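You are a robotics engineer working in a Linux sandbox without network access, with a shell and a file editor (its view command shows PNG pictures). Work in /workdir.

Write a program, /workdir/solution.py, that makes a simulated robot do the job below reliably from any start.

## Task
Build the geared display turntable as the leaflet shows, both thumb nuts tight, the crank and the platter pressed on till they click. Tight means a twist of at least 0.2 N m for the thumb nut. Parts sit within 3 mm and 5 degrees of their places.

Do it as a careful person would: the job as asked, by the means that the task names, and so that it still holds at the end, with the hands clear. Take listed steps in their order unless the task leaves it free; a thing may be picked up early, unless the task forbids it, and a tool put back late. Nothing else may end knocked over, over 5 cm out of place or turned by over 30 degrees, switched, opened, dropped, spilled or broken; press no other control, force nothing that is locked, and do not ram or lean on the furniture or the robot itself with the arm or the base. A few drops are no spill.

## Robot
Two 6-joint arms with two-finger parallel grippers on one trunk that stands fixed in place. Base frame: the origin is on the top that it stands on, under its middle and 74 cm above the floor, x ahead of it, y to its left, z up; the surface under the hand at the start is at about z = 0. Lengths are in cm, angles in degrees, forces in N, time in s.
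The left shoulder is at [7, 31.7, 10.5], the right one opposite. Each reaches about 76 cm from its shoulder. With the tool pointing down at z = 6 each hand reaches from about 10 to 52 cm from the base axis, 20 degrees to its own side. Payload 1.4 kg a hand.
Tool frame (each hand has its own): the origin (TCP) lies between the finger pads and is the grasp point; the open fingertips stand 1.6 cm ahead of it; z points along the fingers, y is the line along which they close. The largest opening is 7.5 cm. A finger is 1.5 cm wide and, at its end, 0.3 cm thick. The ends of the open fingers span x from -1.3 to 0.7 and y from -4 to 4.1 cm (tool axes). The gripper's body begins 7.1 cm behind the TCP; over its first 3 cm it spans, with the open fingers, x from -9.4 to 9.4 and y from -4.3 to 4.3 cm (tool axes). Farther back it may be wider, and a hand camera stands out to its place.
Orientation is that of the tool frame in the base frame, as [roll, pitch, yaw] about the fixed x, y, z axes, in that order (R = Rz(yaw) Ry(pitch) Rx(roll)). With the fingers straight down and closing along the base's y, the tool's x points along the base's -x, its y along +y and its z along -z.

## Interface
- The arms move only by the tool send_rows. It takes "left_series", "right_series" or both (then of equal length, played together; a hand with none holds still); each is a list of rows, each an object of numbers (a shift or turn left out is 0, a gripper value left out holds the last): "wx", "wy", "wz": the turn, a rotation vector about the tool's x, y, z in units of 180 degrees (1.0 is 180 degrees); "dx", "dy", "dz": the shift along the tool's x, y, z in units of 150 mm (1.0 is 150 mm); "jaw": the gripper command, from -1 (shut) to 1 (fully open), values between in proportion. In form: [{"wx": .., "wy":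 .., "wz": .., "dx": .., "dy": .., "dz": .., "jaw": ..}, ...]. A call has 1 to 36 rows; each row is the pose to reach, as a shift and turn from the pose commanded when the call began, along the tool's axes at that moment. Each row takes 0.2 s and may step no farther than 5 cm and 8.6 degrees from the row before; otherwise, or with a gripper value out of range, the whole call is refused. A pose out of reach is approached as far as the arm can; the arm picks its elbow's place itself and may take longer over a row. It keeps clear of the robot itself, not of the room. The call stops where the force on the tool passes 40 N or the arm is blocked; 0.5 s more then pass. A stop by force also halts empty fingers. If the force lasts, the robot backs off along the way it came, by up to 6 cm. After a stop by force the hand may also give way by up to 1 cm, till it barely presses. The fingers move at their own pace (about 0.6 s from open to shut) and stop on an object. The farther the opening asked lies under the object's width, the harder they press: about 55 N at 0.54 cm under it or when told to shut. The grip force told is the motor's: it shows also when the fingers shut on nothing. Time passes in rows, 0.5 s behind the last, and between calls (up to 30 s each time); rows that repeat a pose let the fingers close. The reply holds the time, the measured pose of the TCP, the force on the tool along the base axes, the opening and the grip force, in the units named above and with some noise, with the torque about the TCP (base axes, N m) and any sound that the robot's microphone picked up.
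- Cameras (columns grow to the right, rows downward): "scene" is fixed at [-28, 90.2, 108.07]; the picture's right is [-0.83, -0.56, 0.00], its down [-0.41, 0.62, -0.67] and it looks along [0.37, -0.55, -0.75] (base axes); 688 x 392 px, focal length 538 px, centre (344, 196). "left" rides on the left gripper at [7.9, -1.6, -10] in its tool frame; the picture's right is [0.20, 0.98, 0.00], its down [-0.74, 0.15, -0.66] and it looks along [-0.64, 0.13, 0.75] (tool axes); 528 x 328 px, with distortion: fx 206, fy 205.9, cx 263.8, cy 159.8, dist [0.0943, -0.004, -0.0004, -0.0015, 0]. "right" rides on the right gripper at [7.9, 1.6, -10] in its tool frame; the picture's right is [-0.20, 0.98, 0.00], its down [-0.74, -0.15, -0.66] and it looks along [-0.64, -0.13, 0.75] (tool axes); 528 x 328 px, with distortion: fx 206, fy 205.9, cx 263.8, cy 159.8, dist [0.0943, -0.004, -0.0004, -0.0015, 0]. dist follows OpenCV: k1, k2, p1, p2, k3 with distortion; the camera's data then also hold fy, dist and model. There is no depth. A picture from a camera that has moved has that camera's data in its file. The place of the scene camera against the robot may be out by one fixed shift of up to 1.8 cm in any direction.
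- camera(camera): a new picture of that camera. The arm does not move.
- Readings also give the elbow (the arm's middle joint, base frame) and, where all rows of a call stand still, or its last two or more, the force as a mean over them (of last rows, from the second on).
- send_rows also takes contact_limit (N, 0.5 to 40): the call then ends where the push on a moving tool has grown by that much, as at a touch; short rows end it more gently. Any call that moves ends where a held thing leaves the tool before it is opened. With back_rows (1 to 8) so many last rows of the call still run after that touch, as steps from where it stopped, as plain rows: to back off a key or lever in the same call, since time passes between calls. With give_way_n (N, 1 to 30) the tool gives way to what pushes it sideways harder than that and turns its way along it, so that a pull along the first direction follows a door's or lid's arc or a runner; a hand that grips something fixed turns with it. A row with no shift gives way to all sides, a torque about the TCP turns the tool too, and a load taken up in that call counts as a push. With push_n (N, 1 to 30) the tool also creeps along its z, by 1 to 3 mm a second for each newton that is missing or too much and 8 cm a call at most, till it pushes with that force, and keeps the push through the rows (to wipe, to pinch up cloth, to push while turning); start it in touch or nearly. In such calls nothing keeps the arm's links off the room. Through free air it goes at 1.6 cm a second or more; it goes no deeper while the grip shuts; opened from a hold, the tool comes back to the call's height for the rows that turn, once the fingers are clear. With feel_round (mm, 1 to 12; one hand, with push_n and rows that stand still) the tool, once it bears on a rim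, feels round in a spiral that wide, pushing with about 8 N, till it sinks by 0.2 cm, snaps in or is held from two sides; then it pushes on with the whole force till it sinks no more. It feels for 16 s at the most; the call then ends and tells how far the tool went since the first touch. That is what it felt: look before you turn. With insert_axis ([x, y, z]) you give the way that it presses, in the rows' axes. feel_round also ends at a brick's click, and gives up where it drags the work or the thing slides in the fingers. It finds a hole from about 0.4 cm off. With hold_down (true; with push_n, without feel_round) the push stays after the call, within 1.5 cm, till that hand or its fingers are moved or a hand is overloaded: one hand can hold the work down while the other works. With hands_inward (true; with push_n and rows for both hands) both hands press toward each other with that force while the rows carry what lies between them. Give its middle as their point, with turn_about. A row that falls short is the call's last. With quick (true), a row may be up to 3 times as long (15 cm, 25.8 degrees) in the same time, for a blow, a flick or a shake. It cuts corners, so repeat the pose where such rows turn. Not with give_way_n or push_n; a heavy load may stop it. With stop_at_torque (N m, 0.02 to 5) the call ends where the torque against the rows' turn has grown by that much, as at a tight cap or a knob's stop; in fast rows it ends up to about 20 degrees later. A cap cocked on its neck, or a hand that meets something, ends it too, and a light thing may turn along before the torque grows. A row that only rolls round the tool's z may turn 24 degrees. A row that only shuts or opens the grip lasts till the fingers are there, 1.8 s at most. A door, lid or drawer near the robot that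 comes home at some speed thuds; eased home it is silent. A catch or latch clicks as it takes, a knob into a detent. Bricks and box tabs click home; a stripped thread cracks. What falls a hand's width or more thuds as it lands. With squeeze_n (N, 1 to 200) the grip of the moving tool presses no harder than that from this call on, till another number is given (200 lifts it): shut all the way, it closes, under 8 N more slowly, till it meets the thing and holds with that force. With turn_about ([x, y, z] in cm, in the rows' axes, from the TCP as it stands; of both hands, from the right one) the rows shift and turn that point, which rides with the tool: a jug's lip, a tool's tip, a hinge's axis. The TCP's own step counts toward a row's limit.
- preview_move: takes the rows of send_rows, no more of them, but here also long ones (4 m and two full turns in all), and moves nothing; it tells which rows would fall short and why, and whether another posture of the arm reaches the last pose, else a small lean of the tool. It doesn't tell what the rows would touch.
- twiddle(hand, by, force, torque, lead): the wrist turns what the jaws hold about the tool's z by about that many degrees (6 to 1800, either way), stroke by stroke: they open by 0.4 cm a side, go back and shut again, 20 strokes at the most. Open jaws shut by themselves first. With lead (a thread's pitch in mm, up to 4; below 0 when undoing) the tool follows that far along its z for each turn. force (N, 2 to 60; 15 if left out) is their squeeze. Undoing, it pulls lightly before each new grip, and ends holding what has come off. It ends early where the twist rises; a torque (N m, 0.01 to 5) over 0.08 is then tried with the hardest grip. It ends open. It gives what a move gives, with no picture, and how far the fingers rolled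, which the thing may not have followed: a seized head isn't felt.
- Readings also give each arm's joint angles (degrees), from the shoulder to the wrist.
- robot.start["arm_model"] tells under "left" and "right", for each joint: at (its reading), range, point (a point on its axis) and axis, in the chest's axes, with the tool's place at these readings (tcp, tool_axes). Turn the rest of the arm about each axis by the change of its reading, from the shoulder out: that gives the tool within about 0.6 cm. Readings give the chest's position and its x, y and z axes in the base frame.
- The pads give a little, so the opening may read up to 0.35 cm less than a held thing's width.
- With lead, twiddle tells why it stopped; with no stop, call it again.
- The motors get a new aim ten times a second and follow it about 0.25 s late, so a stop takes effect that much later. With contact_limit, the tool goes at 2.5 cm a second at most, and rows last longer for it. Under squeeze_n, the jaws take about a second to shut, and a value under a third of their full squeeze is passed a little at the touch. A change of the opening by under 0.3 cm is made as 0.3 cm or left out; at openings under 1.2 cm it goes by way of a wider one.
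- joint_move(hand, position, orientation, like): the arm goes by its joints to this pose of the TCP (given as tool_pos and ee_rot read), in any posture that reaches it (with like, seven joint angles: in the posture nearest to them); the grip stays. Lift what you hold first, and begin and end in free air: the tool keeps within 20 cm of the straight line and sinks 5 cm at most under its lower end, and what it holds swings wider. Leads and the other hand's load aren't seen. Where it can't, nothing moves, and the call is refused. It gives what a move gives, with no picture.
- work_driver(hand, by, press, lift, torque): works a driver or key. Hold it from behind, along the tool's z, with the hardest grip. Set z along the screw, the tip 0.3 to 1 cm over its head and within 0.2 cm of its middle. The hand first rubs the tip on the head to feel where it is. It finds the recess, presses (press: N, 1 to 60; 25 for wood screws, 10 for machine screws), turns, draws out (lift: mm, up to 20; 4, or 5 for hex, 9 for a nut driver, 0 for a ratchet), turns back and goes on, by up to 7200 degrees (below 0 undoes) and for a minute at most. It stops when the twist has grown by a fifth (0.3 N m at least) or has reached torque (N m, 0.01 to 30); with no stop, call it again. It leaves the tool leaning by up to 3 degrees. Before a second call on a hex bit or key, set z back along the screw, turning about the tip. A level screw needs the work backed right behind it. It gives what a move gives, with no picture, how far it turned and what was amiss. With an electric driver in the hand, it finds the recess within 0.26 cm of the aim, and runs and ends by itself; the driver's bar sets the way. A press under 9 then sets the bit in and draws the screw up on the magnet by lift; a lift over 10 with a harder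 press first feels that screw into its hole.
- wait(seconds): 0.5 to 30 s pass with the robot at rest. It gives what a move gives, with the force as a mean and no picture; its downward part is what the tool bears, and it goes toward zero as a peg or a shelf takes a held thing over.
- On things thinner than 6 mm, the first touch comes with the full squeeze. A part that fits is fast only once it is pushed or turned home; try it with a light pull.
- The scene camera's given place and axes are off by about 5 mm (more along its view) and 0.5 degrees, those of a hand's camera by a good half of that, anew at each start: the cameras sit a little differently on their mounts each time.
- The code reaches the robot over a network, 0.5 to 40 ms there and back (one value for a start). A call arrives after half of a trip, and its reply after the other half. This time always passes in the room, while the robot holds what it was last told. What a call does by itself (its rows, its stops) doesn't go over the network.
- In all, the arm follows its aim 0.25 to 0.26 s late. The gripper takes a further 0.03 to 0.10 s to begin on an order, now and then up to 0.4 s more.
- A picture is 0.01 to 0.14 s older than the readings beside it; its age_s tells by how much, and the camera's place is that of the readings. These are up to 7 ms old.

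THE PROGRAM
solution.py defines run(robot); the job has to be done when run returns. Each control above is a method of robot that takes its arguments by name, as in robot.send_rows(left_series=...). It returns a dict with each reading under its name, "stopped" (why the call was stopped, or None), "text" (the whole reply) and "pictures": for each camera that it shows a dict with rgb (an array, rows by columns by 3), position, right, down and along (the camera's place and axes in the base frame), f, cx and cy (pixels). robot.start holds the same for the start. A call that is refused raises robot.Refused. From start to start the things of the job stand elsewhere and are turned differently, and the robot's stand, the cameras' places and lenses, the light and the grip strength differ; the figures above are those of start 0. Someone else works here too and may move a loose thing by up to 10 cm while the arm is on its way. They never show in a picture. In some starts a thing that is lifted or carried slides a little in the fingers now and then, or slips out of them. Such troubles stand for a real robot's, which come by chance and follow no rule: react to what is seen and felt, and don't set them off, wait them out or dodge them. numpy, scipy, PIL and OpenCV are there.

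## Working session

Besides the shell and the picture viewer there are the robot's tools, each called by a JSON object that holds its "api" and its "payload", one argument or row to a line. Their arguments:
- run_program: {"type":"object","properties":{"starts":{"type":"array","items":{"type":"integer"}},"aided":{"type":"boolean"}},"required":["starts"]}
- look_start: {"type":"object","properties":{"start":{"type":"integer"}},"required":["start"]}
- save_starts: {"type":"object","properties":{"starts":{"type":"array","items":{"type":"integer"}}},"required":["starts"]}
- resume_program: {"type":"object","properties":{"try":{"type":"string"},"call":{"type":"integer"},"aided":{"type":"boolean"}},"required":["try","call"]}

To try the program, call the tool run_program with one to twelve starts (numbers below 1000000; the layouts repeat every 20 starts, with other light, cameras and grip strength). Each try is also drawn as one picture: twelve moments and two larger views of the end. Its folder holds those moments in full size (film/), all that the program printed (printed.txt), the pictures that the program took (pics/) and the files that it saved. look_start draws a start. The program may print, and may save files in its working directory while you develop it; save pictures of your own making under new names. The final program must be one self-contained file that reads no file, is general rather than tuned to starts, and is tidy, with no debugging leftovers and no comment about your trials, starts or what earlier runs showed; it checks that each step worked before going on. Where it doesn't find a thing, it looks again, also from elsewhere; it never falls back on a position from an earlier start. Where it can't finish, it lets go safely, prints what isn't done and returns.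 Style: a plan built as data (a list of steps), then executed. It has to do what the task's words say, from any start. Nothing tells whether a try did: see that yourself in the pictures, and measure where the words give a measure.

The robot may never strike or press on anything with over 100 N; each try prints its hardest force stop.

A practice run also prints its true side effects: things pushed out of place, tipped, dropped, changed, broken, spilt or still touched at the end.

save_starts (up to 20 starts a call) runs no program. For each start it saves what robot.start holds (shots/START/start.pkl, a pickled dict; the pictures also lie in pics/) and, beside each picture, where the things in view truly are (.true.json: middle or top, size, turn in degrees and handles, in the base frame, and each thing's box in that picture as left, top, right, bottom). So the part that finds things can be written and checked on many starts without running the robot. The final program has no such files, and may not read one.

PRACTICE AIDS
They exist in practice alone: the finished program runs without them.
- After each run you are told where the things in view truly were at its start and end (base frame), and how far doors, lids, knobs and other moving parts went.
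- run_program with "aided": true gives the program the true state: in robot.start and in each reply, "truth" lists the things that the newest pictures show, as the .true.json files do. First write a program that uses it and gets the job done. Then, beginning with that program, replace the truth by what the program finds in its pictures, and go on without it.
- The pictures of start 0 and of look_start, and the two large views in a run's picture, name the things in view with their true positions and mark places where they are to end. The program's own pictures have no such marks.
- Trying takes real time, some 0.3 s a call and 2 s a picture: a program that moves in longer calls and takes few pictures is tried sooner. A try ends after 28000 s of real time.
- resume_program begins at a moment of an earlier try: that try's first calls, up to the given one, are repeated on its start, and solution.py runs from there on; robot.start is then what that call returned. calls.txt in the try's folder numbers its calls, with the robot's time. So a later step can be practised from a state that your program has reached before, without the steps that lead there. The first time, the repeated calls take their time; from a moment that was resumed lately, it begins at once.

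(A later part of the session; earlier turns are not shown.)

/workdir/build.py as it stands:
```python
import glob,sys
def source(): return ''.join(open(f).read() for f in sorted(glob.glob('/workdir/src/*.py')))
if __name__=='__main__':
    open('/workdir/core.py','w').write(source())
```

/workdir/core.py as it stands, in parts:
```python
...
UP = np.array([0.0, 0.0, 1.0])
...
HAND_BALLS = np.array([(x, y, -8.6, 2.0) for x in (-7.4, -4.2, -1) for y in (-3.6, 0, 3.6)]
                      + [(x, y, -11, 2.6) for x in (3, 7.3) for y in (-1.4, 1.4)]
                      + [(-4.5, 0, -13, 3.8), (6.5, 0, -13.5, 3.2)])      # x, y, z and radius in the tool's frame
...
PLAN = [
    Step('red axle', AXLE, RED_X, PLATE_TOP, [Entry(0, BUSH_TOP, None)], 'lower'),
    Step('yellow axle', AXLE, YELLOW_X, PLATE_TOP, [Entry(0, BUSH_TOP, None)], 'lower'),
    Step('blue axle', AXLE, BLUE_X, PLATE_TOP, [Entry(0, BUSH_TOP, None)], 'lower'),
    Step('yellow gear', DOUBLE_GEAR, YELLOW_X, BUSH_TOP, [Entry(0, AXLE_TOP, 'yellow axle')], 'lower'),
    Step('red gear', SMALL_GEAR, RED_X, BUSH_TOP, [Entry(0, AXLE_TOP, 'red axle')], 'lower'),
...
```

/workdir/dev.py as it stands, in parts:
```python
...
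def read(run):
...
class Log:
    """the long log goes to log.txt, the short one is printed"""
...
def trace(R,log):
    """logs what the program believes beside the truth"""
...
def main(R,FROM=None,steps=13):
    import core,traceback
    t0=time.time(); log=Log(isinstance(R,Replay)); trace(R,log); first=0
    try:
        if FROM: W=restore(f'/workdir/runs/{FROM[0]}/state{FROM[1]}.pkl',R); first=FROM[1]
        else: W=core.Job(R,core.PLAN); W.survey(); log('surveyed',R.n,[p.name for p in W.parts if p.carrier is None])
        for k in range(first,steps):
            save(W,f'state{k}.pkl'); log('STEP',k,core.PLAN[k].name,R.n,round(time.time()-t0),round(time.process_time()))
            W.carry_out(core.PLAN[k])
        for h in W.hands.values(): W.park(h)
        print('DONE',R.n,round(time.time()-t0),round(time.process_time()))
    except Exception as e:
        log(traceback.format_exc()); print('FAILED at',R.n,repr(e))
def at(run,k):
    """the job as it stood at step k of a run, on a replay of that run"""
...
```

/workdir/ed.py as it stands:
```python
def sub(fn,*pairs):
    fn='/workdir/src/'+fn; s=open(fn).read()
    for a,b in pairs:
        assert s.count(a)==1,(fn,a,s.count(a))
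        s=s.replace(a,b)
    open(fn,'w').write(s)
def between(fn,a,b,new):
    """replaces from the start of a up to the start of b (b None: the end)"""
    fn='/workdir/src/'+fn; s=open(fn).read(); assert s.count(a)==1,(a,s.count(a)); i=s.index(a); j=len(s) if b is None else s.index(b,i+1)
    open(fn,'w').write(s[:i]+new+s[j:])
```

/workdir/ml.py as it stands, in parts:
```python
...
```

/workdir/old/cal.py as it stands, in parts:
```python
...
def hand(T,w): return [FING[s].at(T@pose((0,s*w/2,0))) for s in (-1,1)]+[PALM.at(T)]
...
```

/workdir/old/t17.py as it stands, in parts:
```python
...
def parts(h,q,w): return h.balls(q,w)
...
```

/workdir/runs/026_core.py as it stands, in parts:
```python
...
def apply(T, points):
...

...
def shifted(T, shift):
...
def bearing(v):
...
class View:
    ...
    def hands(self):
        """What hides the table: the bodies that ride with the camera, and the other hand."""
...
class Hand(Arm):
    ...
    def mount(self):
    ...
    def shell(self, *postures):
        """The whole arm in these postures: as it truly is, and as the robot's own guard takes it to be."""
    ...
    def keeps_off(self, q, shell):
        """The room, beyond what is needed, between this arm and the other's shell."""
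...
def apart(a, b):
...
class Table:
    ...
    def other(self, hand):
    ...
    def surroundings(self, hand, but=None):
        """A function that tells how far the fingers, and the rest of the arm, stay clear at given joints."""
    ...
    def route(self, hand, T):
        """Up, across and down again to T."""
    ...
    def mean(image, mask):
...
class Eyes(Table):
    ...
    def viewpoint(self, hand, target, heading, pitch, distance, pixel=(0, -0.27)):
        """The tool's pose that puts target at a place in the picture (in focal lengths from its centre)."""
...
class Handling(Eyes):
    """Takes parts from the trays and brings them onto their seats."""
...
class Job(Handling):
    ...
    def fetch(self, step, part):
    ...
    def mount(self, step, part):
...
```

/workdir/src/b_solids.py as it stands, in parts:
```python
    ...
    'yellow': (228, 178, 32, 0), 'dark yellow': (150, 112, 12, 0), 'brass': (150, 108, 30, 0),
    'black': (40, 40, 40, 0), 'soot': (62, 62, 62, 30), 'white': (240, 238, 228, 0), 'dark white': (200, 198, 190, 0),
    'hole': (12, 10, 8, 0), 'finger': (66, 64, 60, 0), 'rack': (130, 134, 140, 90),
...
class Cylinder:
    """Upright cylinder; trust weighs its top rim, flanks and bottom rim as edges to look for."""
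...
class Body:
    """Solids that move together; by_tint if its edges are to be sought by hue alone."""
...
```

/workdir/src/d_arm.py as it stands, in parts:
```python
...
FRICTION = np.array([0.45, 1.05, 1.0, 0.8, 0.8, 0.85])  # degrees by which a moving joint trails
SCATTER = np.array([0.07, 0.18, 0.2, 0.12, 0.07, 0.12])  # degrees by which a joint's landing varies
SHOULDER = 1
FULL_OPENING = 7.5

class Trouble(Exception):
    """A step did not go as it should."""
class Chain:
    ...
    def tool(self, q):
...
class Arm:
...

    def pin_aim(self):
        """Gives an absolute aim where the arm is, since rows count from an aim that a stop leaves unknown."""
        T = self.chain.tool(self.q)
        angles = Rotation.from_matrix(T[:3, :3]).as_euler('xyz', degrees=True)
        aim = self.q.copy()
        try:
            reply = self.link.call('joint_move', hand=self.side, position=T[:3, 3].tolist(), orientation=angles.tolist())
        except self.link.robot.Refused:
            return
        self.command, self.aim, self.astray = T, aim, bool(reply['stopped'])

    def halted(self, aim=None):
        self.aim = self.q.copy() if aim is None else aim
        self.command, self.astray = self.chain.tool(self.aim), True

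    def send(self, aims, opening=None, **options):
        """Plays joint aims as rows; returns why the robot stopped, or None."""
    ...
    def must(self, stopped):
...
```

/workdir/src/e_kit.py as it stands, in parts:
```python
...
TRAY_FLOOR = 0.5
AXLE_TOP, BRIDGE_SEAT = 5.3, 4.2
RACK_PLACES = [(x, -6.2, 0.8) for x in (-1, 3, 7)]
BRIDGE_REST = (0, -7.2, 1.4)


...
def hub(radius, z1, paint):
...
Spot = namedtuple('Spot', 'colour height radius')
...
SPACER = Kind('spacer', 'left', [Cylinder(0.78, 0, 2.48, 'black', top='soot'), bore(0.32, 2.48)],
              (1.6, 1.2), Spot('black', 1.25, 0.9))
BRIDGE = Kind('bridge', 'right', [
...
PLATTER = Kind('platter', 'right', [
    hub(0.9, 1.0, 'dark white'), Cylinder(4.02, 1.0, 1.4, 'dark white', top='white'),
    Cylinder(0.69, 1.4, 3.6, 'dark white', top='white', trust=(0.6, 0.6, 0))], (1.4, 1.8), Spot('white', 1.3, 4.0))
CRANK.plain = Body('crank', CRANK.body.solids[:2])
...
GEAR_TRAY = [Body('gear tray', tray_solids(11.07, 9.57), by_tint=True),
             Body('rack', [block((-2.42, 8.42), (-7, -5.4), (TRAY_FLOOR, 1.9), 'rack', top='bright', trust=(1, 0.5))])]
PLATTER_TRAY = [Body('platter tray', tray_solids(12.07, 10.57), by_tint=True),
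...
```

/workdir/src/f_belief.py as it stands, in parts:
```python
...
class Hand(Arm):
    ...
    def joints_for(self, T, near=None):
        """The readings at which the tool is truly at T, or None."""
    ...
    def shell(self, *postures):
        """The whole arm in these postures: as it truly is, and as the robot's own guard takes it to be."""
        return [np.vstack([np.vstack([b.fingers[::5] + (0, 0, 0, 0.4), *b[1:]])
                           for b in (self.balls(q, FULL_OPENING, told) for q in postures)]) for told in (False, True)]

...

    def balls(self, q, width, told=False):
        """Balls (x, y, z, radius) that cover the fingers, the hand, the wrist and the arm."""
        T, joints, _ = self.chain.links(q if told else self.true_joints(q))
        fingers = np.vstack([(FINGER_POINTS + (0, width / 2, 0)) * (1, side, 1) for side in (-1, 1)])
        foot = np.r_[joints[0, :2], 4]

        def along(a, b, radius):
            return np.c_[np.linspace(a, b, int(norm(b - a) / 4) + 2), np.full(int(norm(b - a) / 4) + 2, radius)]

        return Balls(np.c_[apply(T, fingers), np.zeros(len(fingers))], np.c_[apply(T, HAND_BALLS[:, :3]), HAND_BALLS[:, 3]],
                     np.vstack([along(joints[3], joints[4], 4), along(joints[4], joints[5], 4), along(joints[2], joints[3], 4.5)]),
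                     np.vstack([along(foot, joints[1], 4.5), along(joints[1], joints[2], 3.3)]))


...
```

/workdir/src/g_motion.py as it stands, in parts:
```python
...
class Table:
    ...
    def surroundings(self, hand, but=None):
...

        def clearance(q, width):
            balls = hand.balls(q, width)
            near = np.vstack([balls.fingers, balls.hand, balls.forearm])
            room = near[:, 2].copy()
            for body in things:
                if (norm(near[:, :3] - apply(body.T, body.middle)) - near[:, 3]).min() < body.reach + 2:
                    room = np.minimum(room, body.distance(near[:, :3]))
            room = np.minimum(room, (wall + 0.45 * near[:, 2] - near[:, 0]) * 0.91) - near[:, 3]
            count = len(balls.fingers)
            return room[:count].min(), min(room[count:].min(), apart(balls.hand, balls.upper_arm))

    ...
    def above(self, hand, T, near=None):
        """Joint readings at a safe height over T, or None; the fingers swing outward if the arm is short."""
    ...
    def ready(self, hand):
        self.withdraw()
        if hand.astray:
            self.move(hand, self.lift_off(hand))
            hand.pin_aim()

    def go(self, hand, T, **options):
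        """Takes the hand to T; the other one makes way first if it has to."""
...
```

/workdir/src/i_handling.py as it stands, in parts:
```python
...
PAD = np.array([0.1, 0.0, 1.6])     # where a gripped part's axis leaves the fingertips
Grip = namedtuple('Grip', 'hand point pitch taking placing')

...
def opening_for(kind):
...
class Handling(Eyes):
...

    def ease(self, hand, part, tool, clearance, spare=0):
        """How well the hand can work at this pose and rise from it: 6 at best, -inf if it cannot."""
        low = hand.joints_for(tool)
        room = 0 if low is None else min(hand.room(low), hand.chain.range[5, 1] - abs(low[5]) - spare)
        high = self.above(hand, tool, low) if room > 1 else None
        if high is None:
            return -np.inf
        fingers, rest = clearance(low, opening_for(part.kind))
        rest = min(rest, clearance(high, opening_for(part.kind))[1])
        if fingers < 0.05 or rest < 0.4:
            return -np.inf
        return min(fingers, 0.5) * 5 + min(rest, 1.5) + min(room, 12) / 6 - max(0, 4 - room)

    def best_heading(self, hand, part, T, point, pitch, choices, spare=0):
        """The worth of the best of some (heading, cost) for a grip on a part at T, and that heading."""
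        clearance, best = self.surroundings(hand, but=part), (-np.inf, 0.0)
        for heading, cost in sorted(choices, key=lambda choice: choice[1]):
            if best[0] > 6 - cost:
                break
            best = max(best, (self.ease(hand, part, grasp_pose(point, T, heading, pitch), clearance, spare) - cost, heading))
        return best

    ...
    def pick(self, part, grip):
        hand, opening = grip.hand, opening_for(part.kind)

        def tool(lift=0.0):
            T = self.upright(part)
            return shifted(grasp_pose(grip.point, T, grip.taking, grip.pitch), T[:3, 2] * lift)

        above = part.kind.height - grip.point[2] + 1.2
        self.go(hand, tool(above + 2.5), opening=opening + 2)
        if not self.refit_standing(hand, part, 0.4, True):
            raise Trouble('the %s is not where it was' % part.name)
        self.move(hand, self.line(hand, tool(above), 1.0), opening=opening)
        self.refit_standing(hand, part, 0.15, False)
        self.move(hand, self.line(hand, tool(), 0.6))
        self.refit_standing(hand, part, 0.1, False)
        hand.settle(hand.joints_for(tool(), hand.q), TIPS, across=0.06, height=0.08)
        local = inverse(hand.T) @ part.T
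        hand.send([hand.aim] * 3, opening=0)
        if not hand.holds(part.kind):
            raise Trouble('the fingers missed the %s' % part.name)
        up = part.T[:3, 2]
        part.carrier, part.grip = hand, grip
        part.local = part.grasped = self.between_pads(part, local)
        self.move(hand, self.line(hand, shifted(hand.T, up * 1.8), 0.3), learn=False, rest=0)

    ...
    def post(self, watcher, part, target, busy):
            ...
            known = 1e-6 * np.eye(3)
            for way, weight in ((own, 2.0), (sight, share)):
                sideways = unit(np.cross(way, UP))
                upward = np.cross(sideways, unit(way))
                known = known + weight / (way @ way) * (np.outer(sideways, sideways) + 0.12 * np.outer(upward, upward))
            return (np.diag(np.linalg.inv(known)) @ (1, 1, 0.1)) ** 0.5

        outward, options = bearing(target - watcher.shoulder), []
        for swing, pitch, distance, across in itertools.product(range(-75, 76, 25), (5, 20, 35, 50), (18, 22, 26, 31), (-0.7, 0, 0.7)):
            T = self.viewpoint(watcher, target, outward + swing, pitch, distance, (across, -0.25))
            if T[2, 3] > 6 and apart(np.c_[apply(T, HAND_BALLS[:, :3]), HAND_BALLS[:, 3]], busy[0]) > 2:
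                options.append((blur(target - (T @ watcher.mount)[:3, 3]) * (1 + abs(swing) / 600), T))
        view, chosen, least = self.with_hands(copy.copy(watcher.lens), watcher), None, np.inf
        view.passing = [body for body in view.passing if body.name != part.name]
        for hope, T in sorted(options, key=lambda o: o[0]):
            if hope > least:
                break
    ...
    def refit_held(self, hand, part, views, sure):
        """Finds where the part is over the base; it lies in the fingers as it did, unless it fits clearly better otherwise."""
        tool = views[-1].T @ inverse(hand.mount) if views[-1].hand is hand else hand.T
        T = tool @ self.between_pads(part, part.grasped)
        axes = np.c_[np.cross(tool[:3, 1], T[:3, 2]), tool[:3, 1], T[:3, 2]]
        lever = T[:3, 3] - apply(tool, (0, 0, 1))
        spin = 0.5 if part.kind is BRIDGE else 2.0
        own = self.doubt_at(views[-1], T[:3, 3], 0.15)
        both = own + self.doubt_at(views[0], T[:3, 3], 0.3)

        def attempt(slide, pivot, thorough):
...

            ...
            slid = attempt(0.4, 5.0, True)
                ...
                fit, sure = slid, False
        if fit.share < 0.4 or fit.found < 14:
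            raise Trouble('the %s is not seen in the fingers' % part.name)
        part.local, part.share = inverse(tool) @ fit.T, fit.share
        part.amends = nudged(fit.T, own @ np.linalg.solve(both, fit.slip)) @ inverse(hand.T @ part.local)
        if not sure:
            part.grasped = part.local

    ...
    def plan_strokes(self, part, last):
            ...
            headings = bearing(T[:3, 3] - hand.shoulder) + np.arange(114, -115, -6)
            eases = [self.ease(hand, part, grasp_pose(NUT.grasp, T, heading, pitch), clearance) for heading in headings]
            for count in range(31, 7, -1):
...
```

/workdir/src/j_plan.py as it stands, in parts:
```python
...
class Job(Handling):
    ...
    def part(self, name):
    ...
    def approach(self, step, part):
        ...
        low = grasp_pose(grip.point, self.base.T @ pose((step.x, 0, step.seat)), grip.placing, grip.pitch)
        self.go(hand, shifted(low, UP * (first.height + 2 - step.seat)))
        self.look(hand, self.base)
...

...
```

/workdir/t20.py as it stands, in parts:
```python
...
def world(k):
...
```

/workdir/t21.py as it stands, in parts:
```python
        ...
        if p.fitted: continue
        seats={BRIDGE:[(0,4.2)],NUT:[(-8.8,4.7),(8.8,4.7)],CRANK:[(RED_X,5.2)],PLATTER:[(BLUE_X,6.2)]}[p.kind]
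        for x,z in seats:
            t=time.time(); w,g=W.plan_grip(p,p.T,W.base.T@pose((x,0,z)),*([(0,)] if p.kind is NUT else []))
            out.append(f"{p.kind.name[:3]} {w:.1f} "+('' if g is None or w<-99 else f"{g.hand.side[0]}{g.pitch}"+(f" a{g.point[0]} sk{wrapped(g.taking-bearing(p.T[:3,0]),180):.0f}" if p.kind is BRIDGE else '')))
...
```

View /workdir/v/a.png

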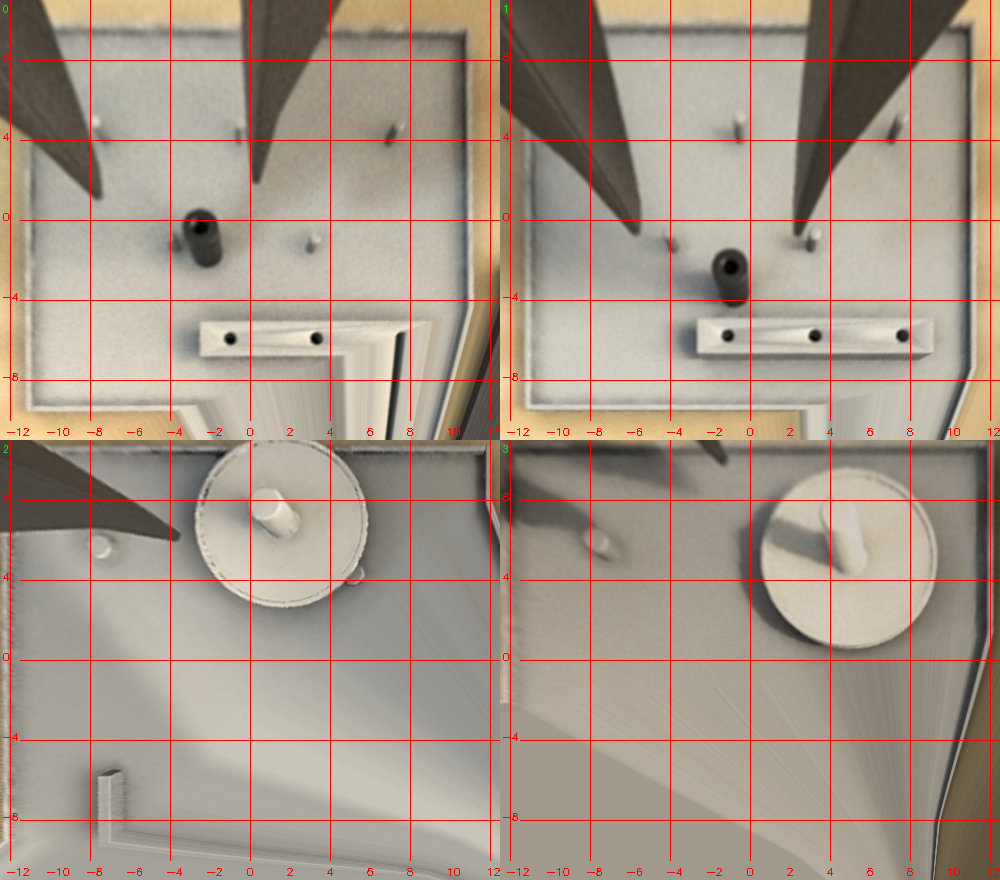

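```bash
cd /workdir; cat > e1.py <<'E'
from ed import *
sub('e_kit.py',
("RACK_PLACES = [(x, -6.2, 0.8) for x in (-1, 3, 7)]\n","RACK_PLACES = [(x, -6.2, 0.8) for x in (-1, 3, 7)]\nPEGS = [(-7.2, 4), (-0.5, 4), (7, 4), (-3.8, -1.4), (3, -1.4)]\n"),
("""'rack', top='bright', trust=(1, 0.5))])]""","""'rack', top='bright', trust=(1, 0.5))]),
             Body('pegs', [Cylinder(0.22, TRAY_FLOOR, 1.8, 'rack', at, trust=(0, 0, 0)) for at in PEGS])]"""),
("(1.6, 1.2), Spot('black'","(1.6, 1.35), Spot('black'"),
("""    hub(0.9, 1.0, 'dark white'), Cylinder(4.02, 1.0, 1.4, 'dark white', top='white'),
    Cylinder(0.69, 1.4, 3.6, 'dark white', top='white', trust=(0.6, 0.6, 0))], (1.4, 1.8), Spot('white', 1.3, 4.0))""",
"""    hub(0.9, 1.0, 'white'), Cylinder(4.0, 1.0, 1.5, 'white'), Cylinder(0.69, 1.5, 3.6, 'knob', trust=(0.6, 0.6, 0))],
    (1.4, 1.9), Spot('white', 1.3, 4.0))"""))
sub('b_solids.py',("'white': (240, 238, 228, 0), 'dark white': (200, 198, 190, 0),","'white': (200, 198, 190, 150), 'knob': (200, 198, 190, 150),"))
between('d_arm.py',"    def pin_aim(self):","    def halted(",'''    def find_aim(self):
        """Rows count from an aim that a stop leaves unknown; a wobble in free air tells it, as friction evens out."""
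        middle, leads = np.clip(self.q, self.chain.range[:, 0] + 4, self.chain.range[:, 1] - 4), []
        for way in (1, -1, 1, -1, 1):
            self.must(self.send([middle + way * WOBBLE] * 2))
            leads.append(self.aim - self.q)
        self.aim = self.aim - np.mean(leads[1:], 0)
        self.command, self.astray = self.chain.tool(self.aim), False
        self.trail = np.array([-FRICTION, FRICTION])

''')
sub('d_arm.py',("SHOULDER = 1\n","WOBBLE = 2.5 * np.array([1, 1, -1, 1, 1, 1])\nSHOULDER = 1\n"))
sub('g_motion.py',("hand.pin_aim()","hand.find_aim()"))
between('i_handling.py',"    def ease(","    def best_heading(",'''    def ease(self, hand, part, tool, clearance, spare=0, rise=RISE):
        """How well the hand can work at this pose and rise from it: 6 at best, -inf if it cannot."""
        low = hand.joints_for(tool)
        room = 0 if low is None else min(hand.room(low), hand.chain.range[5, 1] - abs(low[5]) - spare)
        over = hand.joints_for(shifted(tool, UP * rise), low) if room > 1 else None
        high = self.above(hand, tool, low) if over is not None and hand.room(over) > 0.5 else None
        if high is None:
            return -np.inf
        fingers, rest = clearance(low, opening_for(part.kind), part.kind.width)
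        rest = min(rest, clearance(high, opening_for(part.kind))[1])
        if fingers < 0.05 or rest < 0.4:
            return -np.inf
        return min(fingers, 0.5) * 5 + min(rest, 1.5) + min(room, 12) / 6 - max(0, 4 - room)

''')
sub('i_handling.py',
("Grip = namedtuple(","RISE = 5.5      # from this far above, the hand comes straight down to a grip or a seat\nGrip = namedtuple("),
("""        above = part.kind.height - grip.point[2] + 1.2
        self.go(hand, tool(above + 2.5), opening=opening + 2)""","""        above = part.kind.height - grip.point[2] + 1.2
        self.go(hand, tool(min(RISE, above + 2.5)), opening=opening + 2)"""),
("heading, pitch), clearance) for heading in headings]","heading, pitch), clearance, rise=3) for heading in headings]"),
("""        if fit.share < 0.4 or fit.found < 14:
            raise Trouble('the %s is not seen in the fingers' % part.name)
""","""        if fit.share < 0.4 or fit.found < 14:
            if not sure:
                raise Trouble('the %s is not seen in the fingers' % part.name)
            return
"""))
sub('j_plan.py',("shifted(low, UP * (first.height + 2 - step.seat))","shifted(low, UP * min(RISE, first.height + 2 - step.seat))"))
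sub('g_motion.py',("""        def clearance(q, width):
            balls = hand.balls(q, width)
""","""        def clearance(q, *widths):
            balls = hand.balls(q, widths)
"""))
sub('f_belief.py',("self.balls(q, FULL_OPENING, told)","self.balls(q, [FULL_OPENING], told)"),
("def balls(self, q, width, told=False):","def balls(self, q, widths, told=False):"),
("* (1, side, 1) for side in (-1, 1)])","* (1, side, 1) for side in (-1, 1) for width in widths])"),
("cover the fingers, the hand, the wrist and the arm.","cover the fingers at these openings, the hand, the wrist and the arm."))
E
python e1.py; python build.py; sed -i 's/PLATTER:\[(BLUE_X,6.2)\]/PLATTER:[(BLUE_X,6.4)]/; s/,\*(\[(0,)\] if p.kind is NUT else \[\]))/)/' t21.py; time python t21.py; python -c "
from t20 import *
W,T=world(0); print(W.hands['left'].chain.range.T, W.hands['right'].chain.range.T)"
```

```text
0 bri 9.7 l0 a-4.5 sk-8 | thu 9.6 r20 | thu 10.6 r10 | thu 10.6 l0 | thu 10.8 l0 | cra 10.9 l0 | pla 10.3 r20
1 bri 11.3 r0 a-2.4 sk0 | thu 11.1 r0 | thu 10.6 r0 | thu 11.5 r0 | thu 11.0 r0 | cra 11.1 r0 | pla 11.4 r0
2 bri 11.1 r0 a-2.4 sk0 | thu 10.8 r0 | thu 11.0 r0 | thu 10.8 r0 | thu 11.0 r0 | cra 10.2 r0 | pla 11.2 r10
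3 bri 10.3 r10 a-2.4 sk0 | thu 9.6 l20 | thu 11.5 r0 | thu 9.6 l20 | thu 11.4 r0 | cra 10.2 r0 | pla 11.5 r0
4 bri 11.1 r0 a-2.4 sk0 | thu 11.3 r0 | thu 11.5 r0 | thu 11.3 r0 | thu 11.5 r0 | cra 11.1 r0 | pla 11.9 r0
5 bri 11.1 r0 a-2.4 sk0 | thu 11.5 r0 | thu 11.5 r0 | thu 10.0 r0 | thu 10.0 r0 | cra 11.0 r0 | pla 12.0 r0
6 bri 10.6 l10 a-2.4 sk0 | thu 11.2 l0 | thu 11.2 l0 | thu 10.8 l0 | thu 10.8 l0 | cra 9.4 l20 | pla 10.3 r20
7 bri 10.9 r0 a-2.4 sk0 | thu 11.5 r0 | thu 10.6 r10 | thu 11.5 r0 | thu 10.6 r10 | cra 10.9 r0 | pla 11.2 r10
8 bri 11.1 r0 a-2.4 sk0 | thu 10.5 r10 | thu 11.4 r0 | thu 10.6 r10 | thu 11.5 r0 | cra 10.1 r0 | pla 11.2 r10
9 bri 8.9 r0 a-2.4 sk8 | thu 11.5 r0 | thu 10.8 l0 | thu 11.5 r0 | thu 10.6 r10 | cra 11.1 r0 | pla 11.2 r10
10 bri 11.3 l0 a-2.4 sk0 | thu 11.5 l0 | thu 11.5 l0 | thu 11.1 l0 | thu 11.1 l0 | cra 10.5 l0
11 bri 11.1 r0 a-2.4 sk0 | thu 10.8 r0 | thu 11.5 r0 | thu 10.5 r0 | thu 11.2 r0 | cra 10.6 r0 | pla 11.5 r0
12 bri 10.7 r0 a-4.5 sk0 | thu 11.5 r0 | thu 11.5 r0 | cra 11.0 r0 | pla 11.6 r0
13 bri 11.1 r0 a-2.4 sk0 | thu 10.9 r0 | thu 11.5 r0 | thu 10.9 r0 | thu 11.5 r0 | cra 10.6 r0 | pla 11.3 r0
14 bri 11.1 r0 a-2.4 sk0 | thu 10.6 r10 | thu 11.3 r0 | thu 10.6 r10 | thu 11.3 r0 | cra 10.1 r0 | pla 11.2 r10
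15 bri 10.2 l10 a-4.5 sk0 | thu 11.5 r0 | thu 9.6 r20 | thu 11.5 r0 | thu 9.3 r20 | cra 10.8 r0 | pla 11.2 r10
16 bri 11.1 r0 a-2.4 sk0 | thu 11.0 r0 | thu 11.5 r0 | cra 10.5 r0 | pla 11.6 r0
17 bri 10.3 r10 a-2.4 sk0 | thu 9.6 l20 | thu 11.5 r0 | cra 9.9 r10 | pla 11.3 r0
18 bri 11.3 r0 a-2.4 sk0 | thu 11.3 r0 | thu 10.9 r0 | thu 11.4 r0 | thu 11.0 r0 | cra 11.1 r0 | pla 11.1 r0
19 bri 11.1 r0 a-2.4 sk0 | thu 11.2 r0 | thu 11.1 r0 | thu 11.2 r0 | thu 11.1 r0 | cra 10.8 r0 | pla 11.2 r10
[[-148.  -88.    2.  -88.    2. -118.]
 [ 173.  118.  175.   88.  178.  118.]] [[-148.  -88.    2.  -88.    2. -118.]
 [ 173.  118.  175.   88.  178.  118.]]
real	2m38.828s
user	2m38.195s
sys	0m0.466s
```

```bash
cd /workdir; grep -n "STEP\|post\|grip" runs/026_start41/log.txt runs/026_start45/log.txt; grep -c "post.*False" runs/026_start*/log.txt; cat > t38.py <<'E'
from tl import *
import dev,core,sys
class Stop(Exception): pass
for run,k in (('026_start41',1),('026_start45',0)):
    W,R=dev.at(run,k); step=PLAN[k]; part=W.parts[k]
    def post(self,watcher,part,target,busy):
        worker=self.other(watcher); print('worker',worker.T[:3,3],bearing(worker.T[:3,1])-90,'target',target,[worker.tool(q)[:3,3] for q in busy])
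        busy=worker.shell(*busy); clearance=self.surroundings(watcher); outward=bearing(target-watcher.shoulder)
        from collections import Counter; C=Counter(); best=[]
        for swing, pitch, distance, across in itertools.product(range(-75, 76, 25), (5, 20, 35, 50), (18, 22, 26, 31,36), (-0.7, 0, 0.7)):
            T = self.viewpoint(watcher, target, outward + swing, pitch, distance, (across, -0.25))
            if T[2,3]<=6: C['low']+=1; continue
            if apart(np.c_[apply(T, HAND_BALLS[:, :3]), HAND_BALLS[:, 3]], busy[0]) <= 2: C['near']+=1; continue
            q=watcher.joints_for(T)
            if q is None or watcher.chain.room(q)<3: C['reach']+=1; continue
            if min(clearance(q, watcher.width)) < 2: C['clear']+=1; continue
            k=watcher.keeps_off(q,busy)
            if k<.5: C['keeps']+=1; continue
            try: way=self.route(watcher,T)
            except Trouble: C['route']+=1; continue
            C['ok' if all(watcher.keeps_off(q, busy) > 0 for q in way) else 'way']+=1
            best.append((swing,pitch,distance,across,round(min(watcher.keeps_off(q, busy) for q in way),1)))
        print(C,best[:20]); raise Stop
    core.Handling.post=post
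    try: W.fetch(step,part); W.mount(step,part)
    except Stop: pass
E
python t38.py
```

```text
runs/026_start41/log.txt:2:STEP 0 red axle 54 237 50
runs/026_start41/log.txt:3:  grip 12.0 ('left', [0.0, 0.0, 2.6], 0, -14.94, -65.51)
runs/026_start41/log.txt:8:  post 67 False [25.05, -42.97, 13.21]
runs/026_start41/log.txt:16:  post 104 False [25.02, -42.91, 13.12]
runs/026_start41/log.txt:24:  post 136 False [25.04, -42.96, 13.15]
runs/026_start45/log.txt:2:STEP 0 red axle 54 253 51
runs/026_start45/log.txt:3:  grip 12.0 ('left', [0.0, 0.0, 2.6], 0, -28.82, -58.23)
runs/026_start45/log.txt:8:  post 65 True [21.67, -20.23, 9.03]
runs/026_start45/log.txt:19:STEP 1 yellow axle 112 341 62
runs/026_start45/log.txt:20:  grip 12.0 ('left', [0.0, 0.0, 2.6], 0, -38.71, -63.32)
runs/026_start45/log.txt:25:  post 124 False [24.96, -42.86, 13.36]
runs/026_start45/log.txt:33:  post 160 False [24.99, -43.0, 13.42]
runs/026_start45/log.txt:42:  post 195 False [24.97, -43.04, 13.42]
runs/026_start40/log.txt:0
runs/026_start41/log.txt:3
runs/026_start42/log.txt:0
runs/026_start43/log.txt:0
runs/026_start44/log.txt:0
runs/026_start45/log.txt:3
runs/026_start46/log.txt:0
runs/026_start48/log.txt:0Traceback (most recent call last):
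  File "/workdir/t38.py", line 5, in <module>
    W,R=dev.at(run,k); step=PLAN[k]; part=W.parts[k]
        ~~~~~~^^^^^^^
  File "/workdir/dev.py", line 110, in at
    R=Replay(run); W=restore(f'/workdir/runs/{run}/state{k}.pkl',R); R.n=R.base_n; return W,R
                     ~~~~~~~^^^^^^^^^^^^^^^^^^^^^^^^^^^^^^^^^^^^^^^
  File "/workdir/dev.py", line 54, in restore
    W,n,truth=U(open(path,'rb')).load(); robot.truth=truth; robot.base_n=n; return W
                ~~~~^^^^^^^^^^^
FileNotFoundError: [Errno 2] No such file or directory: '/workdir/runs/026_start41/state1.pkl'
```

```bash
cd /workdir; sed -i "s/(('026_start41',1),('026_start45',0))/(('026_start41',0),('026_start45',1))/" t38.py; python t38.py
```

```text
worker [21.37 -4.17  8.74] -65.54317509465898 target [21.41 -4.05  2.3 ] [array([21.37, -4.17,  8.74]), array([21.5 , -4.16,  5.2 ]), array([21.5 , -4.16, 13.5 ])]
Counter({'near': 234, 'reach': 61, 'low': 49, 'clear': 48, 'keeps': 18, 'way': 6, 'ok': 4}) [(-25, 35, 36, 0, np.float64(-9.8)), (-25, 50, 31, 0, np.float64(-9.5)), (0, 35, 36, 0.7, np.float64(2.4)), (0, 50, 36, -0.7, np.float64(-12.0)), (0, 50, 36, 0.7, np.float64(6.0)), (25, 20, 36, 0.7, np.float64(1.2)), (25, 35, 31, -0.7, np.float64(-10.3)), (25, 35, 36, -0.7, np.float64(-9.7)), (25, 35, 36, 0.7, np.float64(3.2)), (50, 20, 36, -0.7, np.float64(-8.6))]
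worker [22.57 -3.25  8.67] -63.481916169861044 target [22.65 -3.12  2.3 ] [array([22.57, -3.25,  8.67]), array([22.69, -3.21,  5.2 ]), array([22.69, -3.21, 13.5 ])]
Counter({'near': 220, 'low': 70, 'reach': 53, 'clear': 46, 'keeps': 23, 'way': 4, 'ok': 3, 'route': 1}) [(-25, 35, 36, 0, np.float64(-8.5)), (-25, 50, 31, 0, np.float64(-8.4)), (0, 35, 36, 0.7, np.float64(2.8)), (25, 20, 36, 0.7, np.float64(1.3)), (25, 35, 36, -0.7, np.float64(-9.1)), (25, 35, 36, 0.7, np.float64(3.4)), (50, 20, 36, -0.7, np.float64(-6.9))]
```

```bash
cd /workdir; cat > e2.py <<'E'
from ed import *
sub('i_handling.py',("(5, 20, 35, 50), (18, 22, 26, 31), (-0.7, 0, 0.7))","(5, 20, 35, 50), (18, 22, 26, 31, 36), (-0.7, 0, 0.7))"))
s=open('dev.py').read()
s=s.replace("    t0=time.time(); log=Log(isinstance(R,Replay)); trace(R,log); first=0\n","    t0=time.time(); log=Log(isinstance(R,Replay)); trace(R,log); first=0\n    if not isinstance(R,Replay): open('core_used.py','w').write(open(core.__file__).read())\n")
open('dev.py','w').write(s)
E
python e2.py; python build.py
```

```text
(no output)
```

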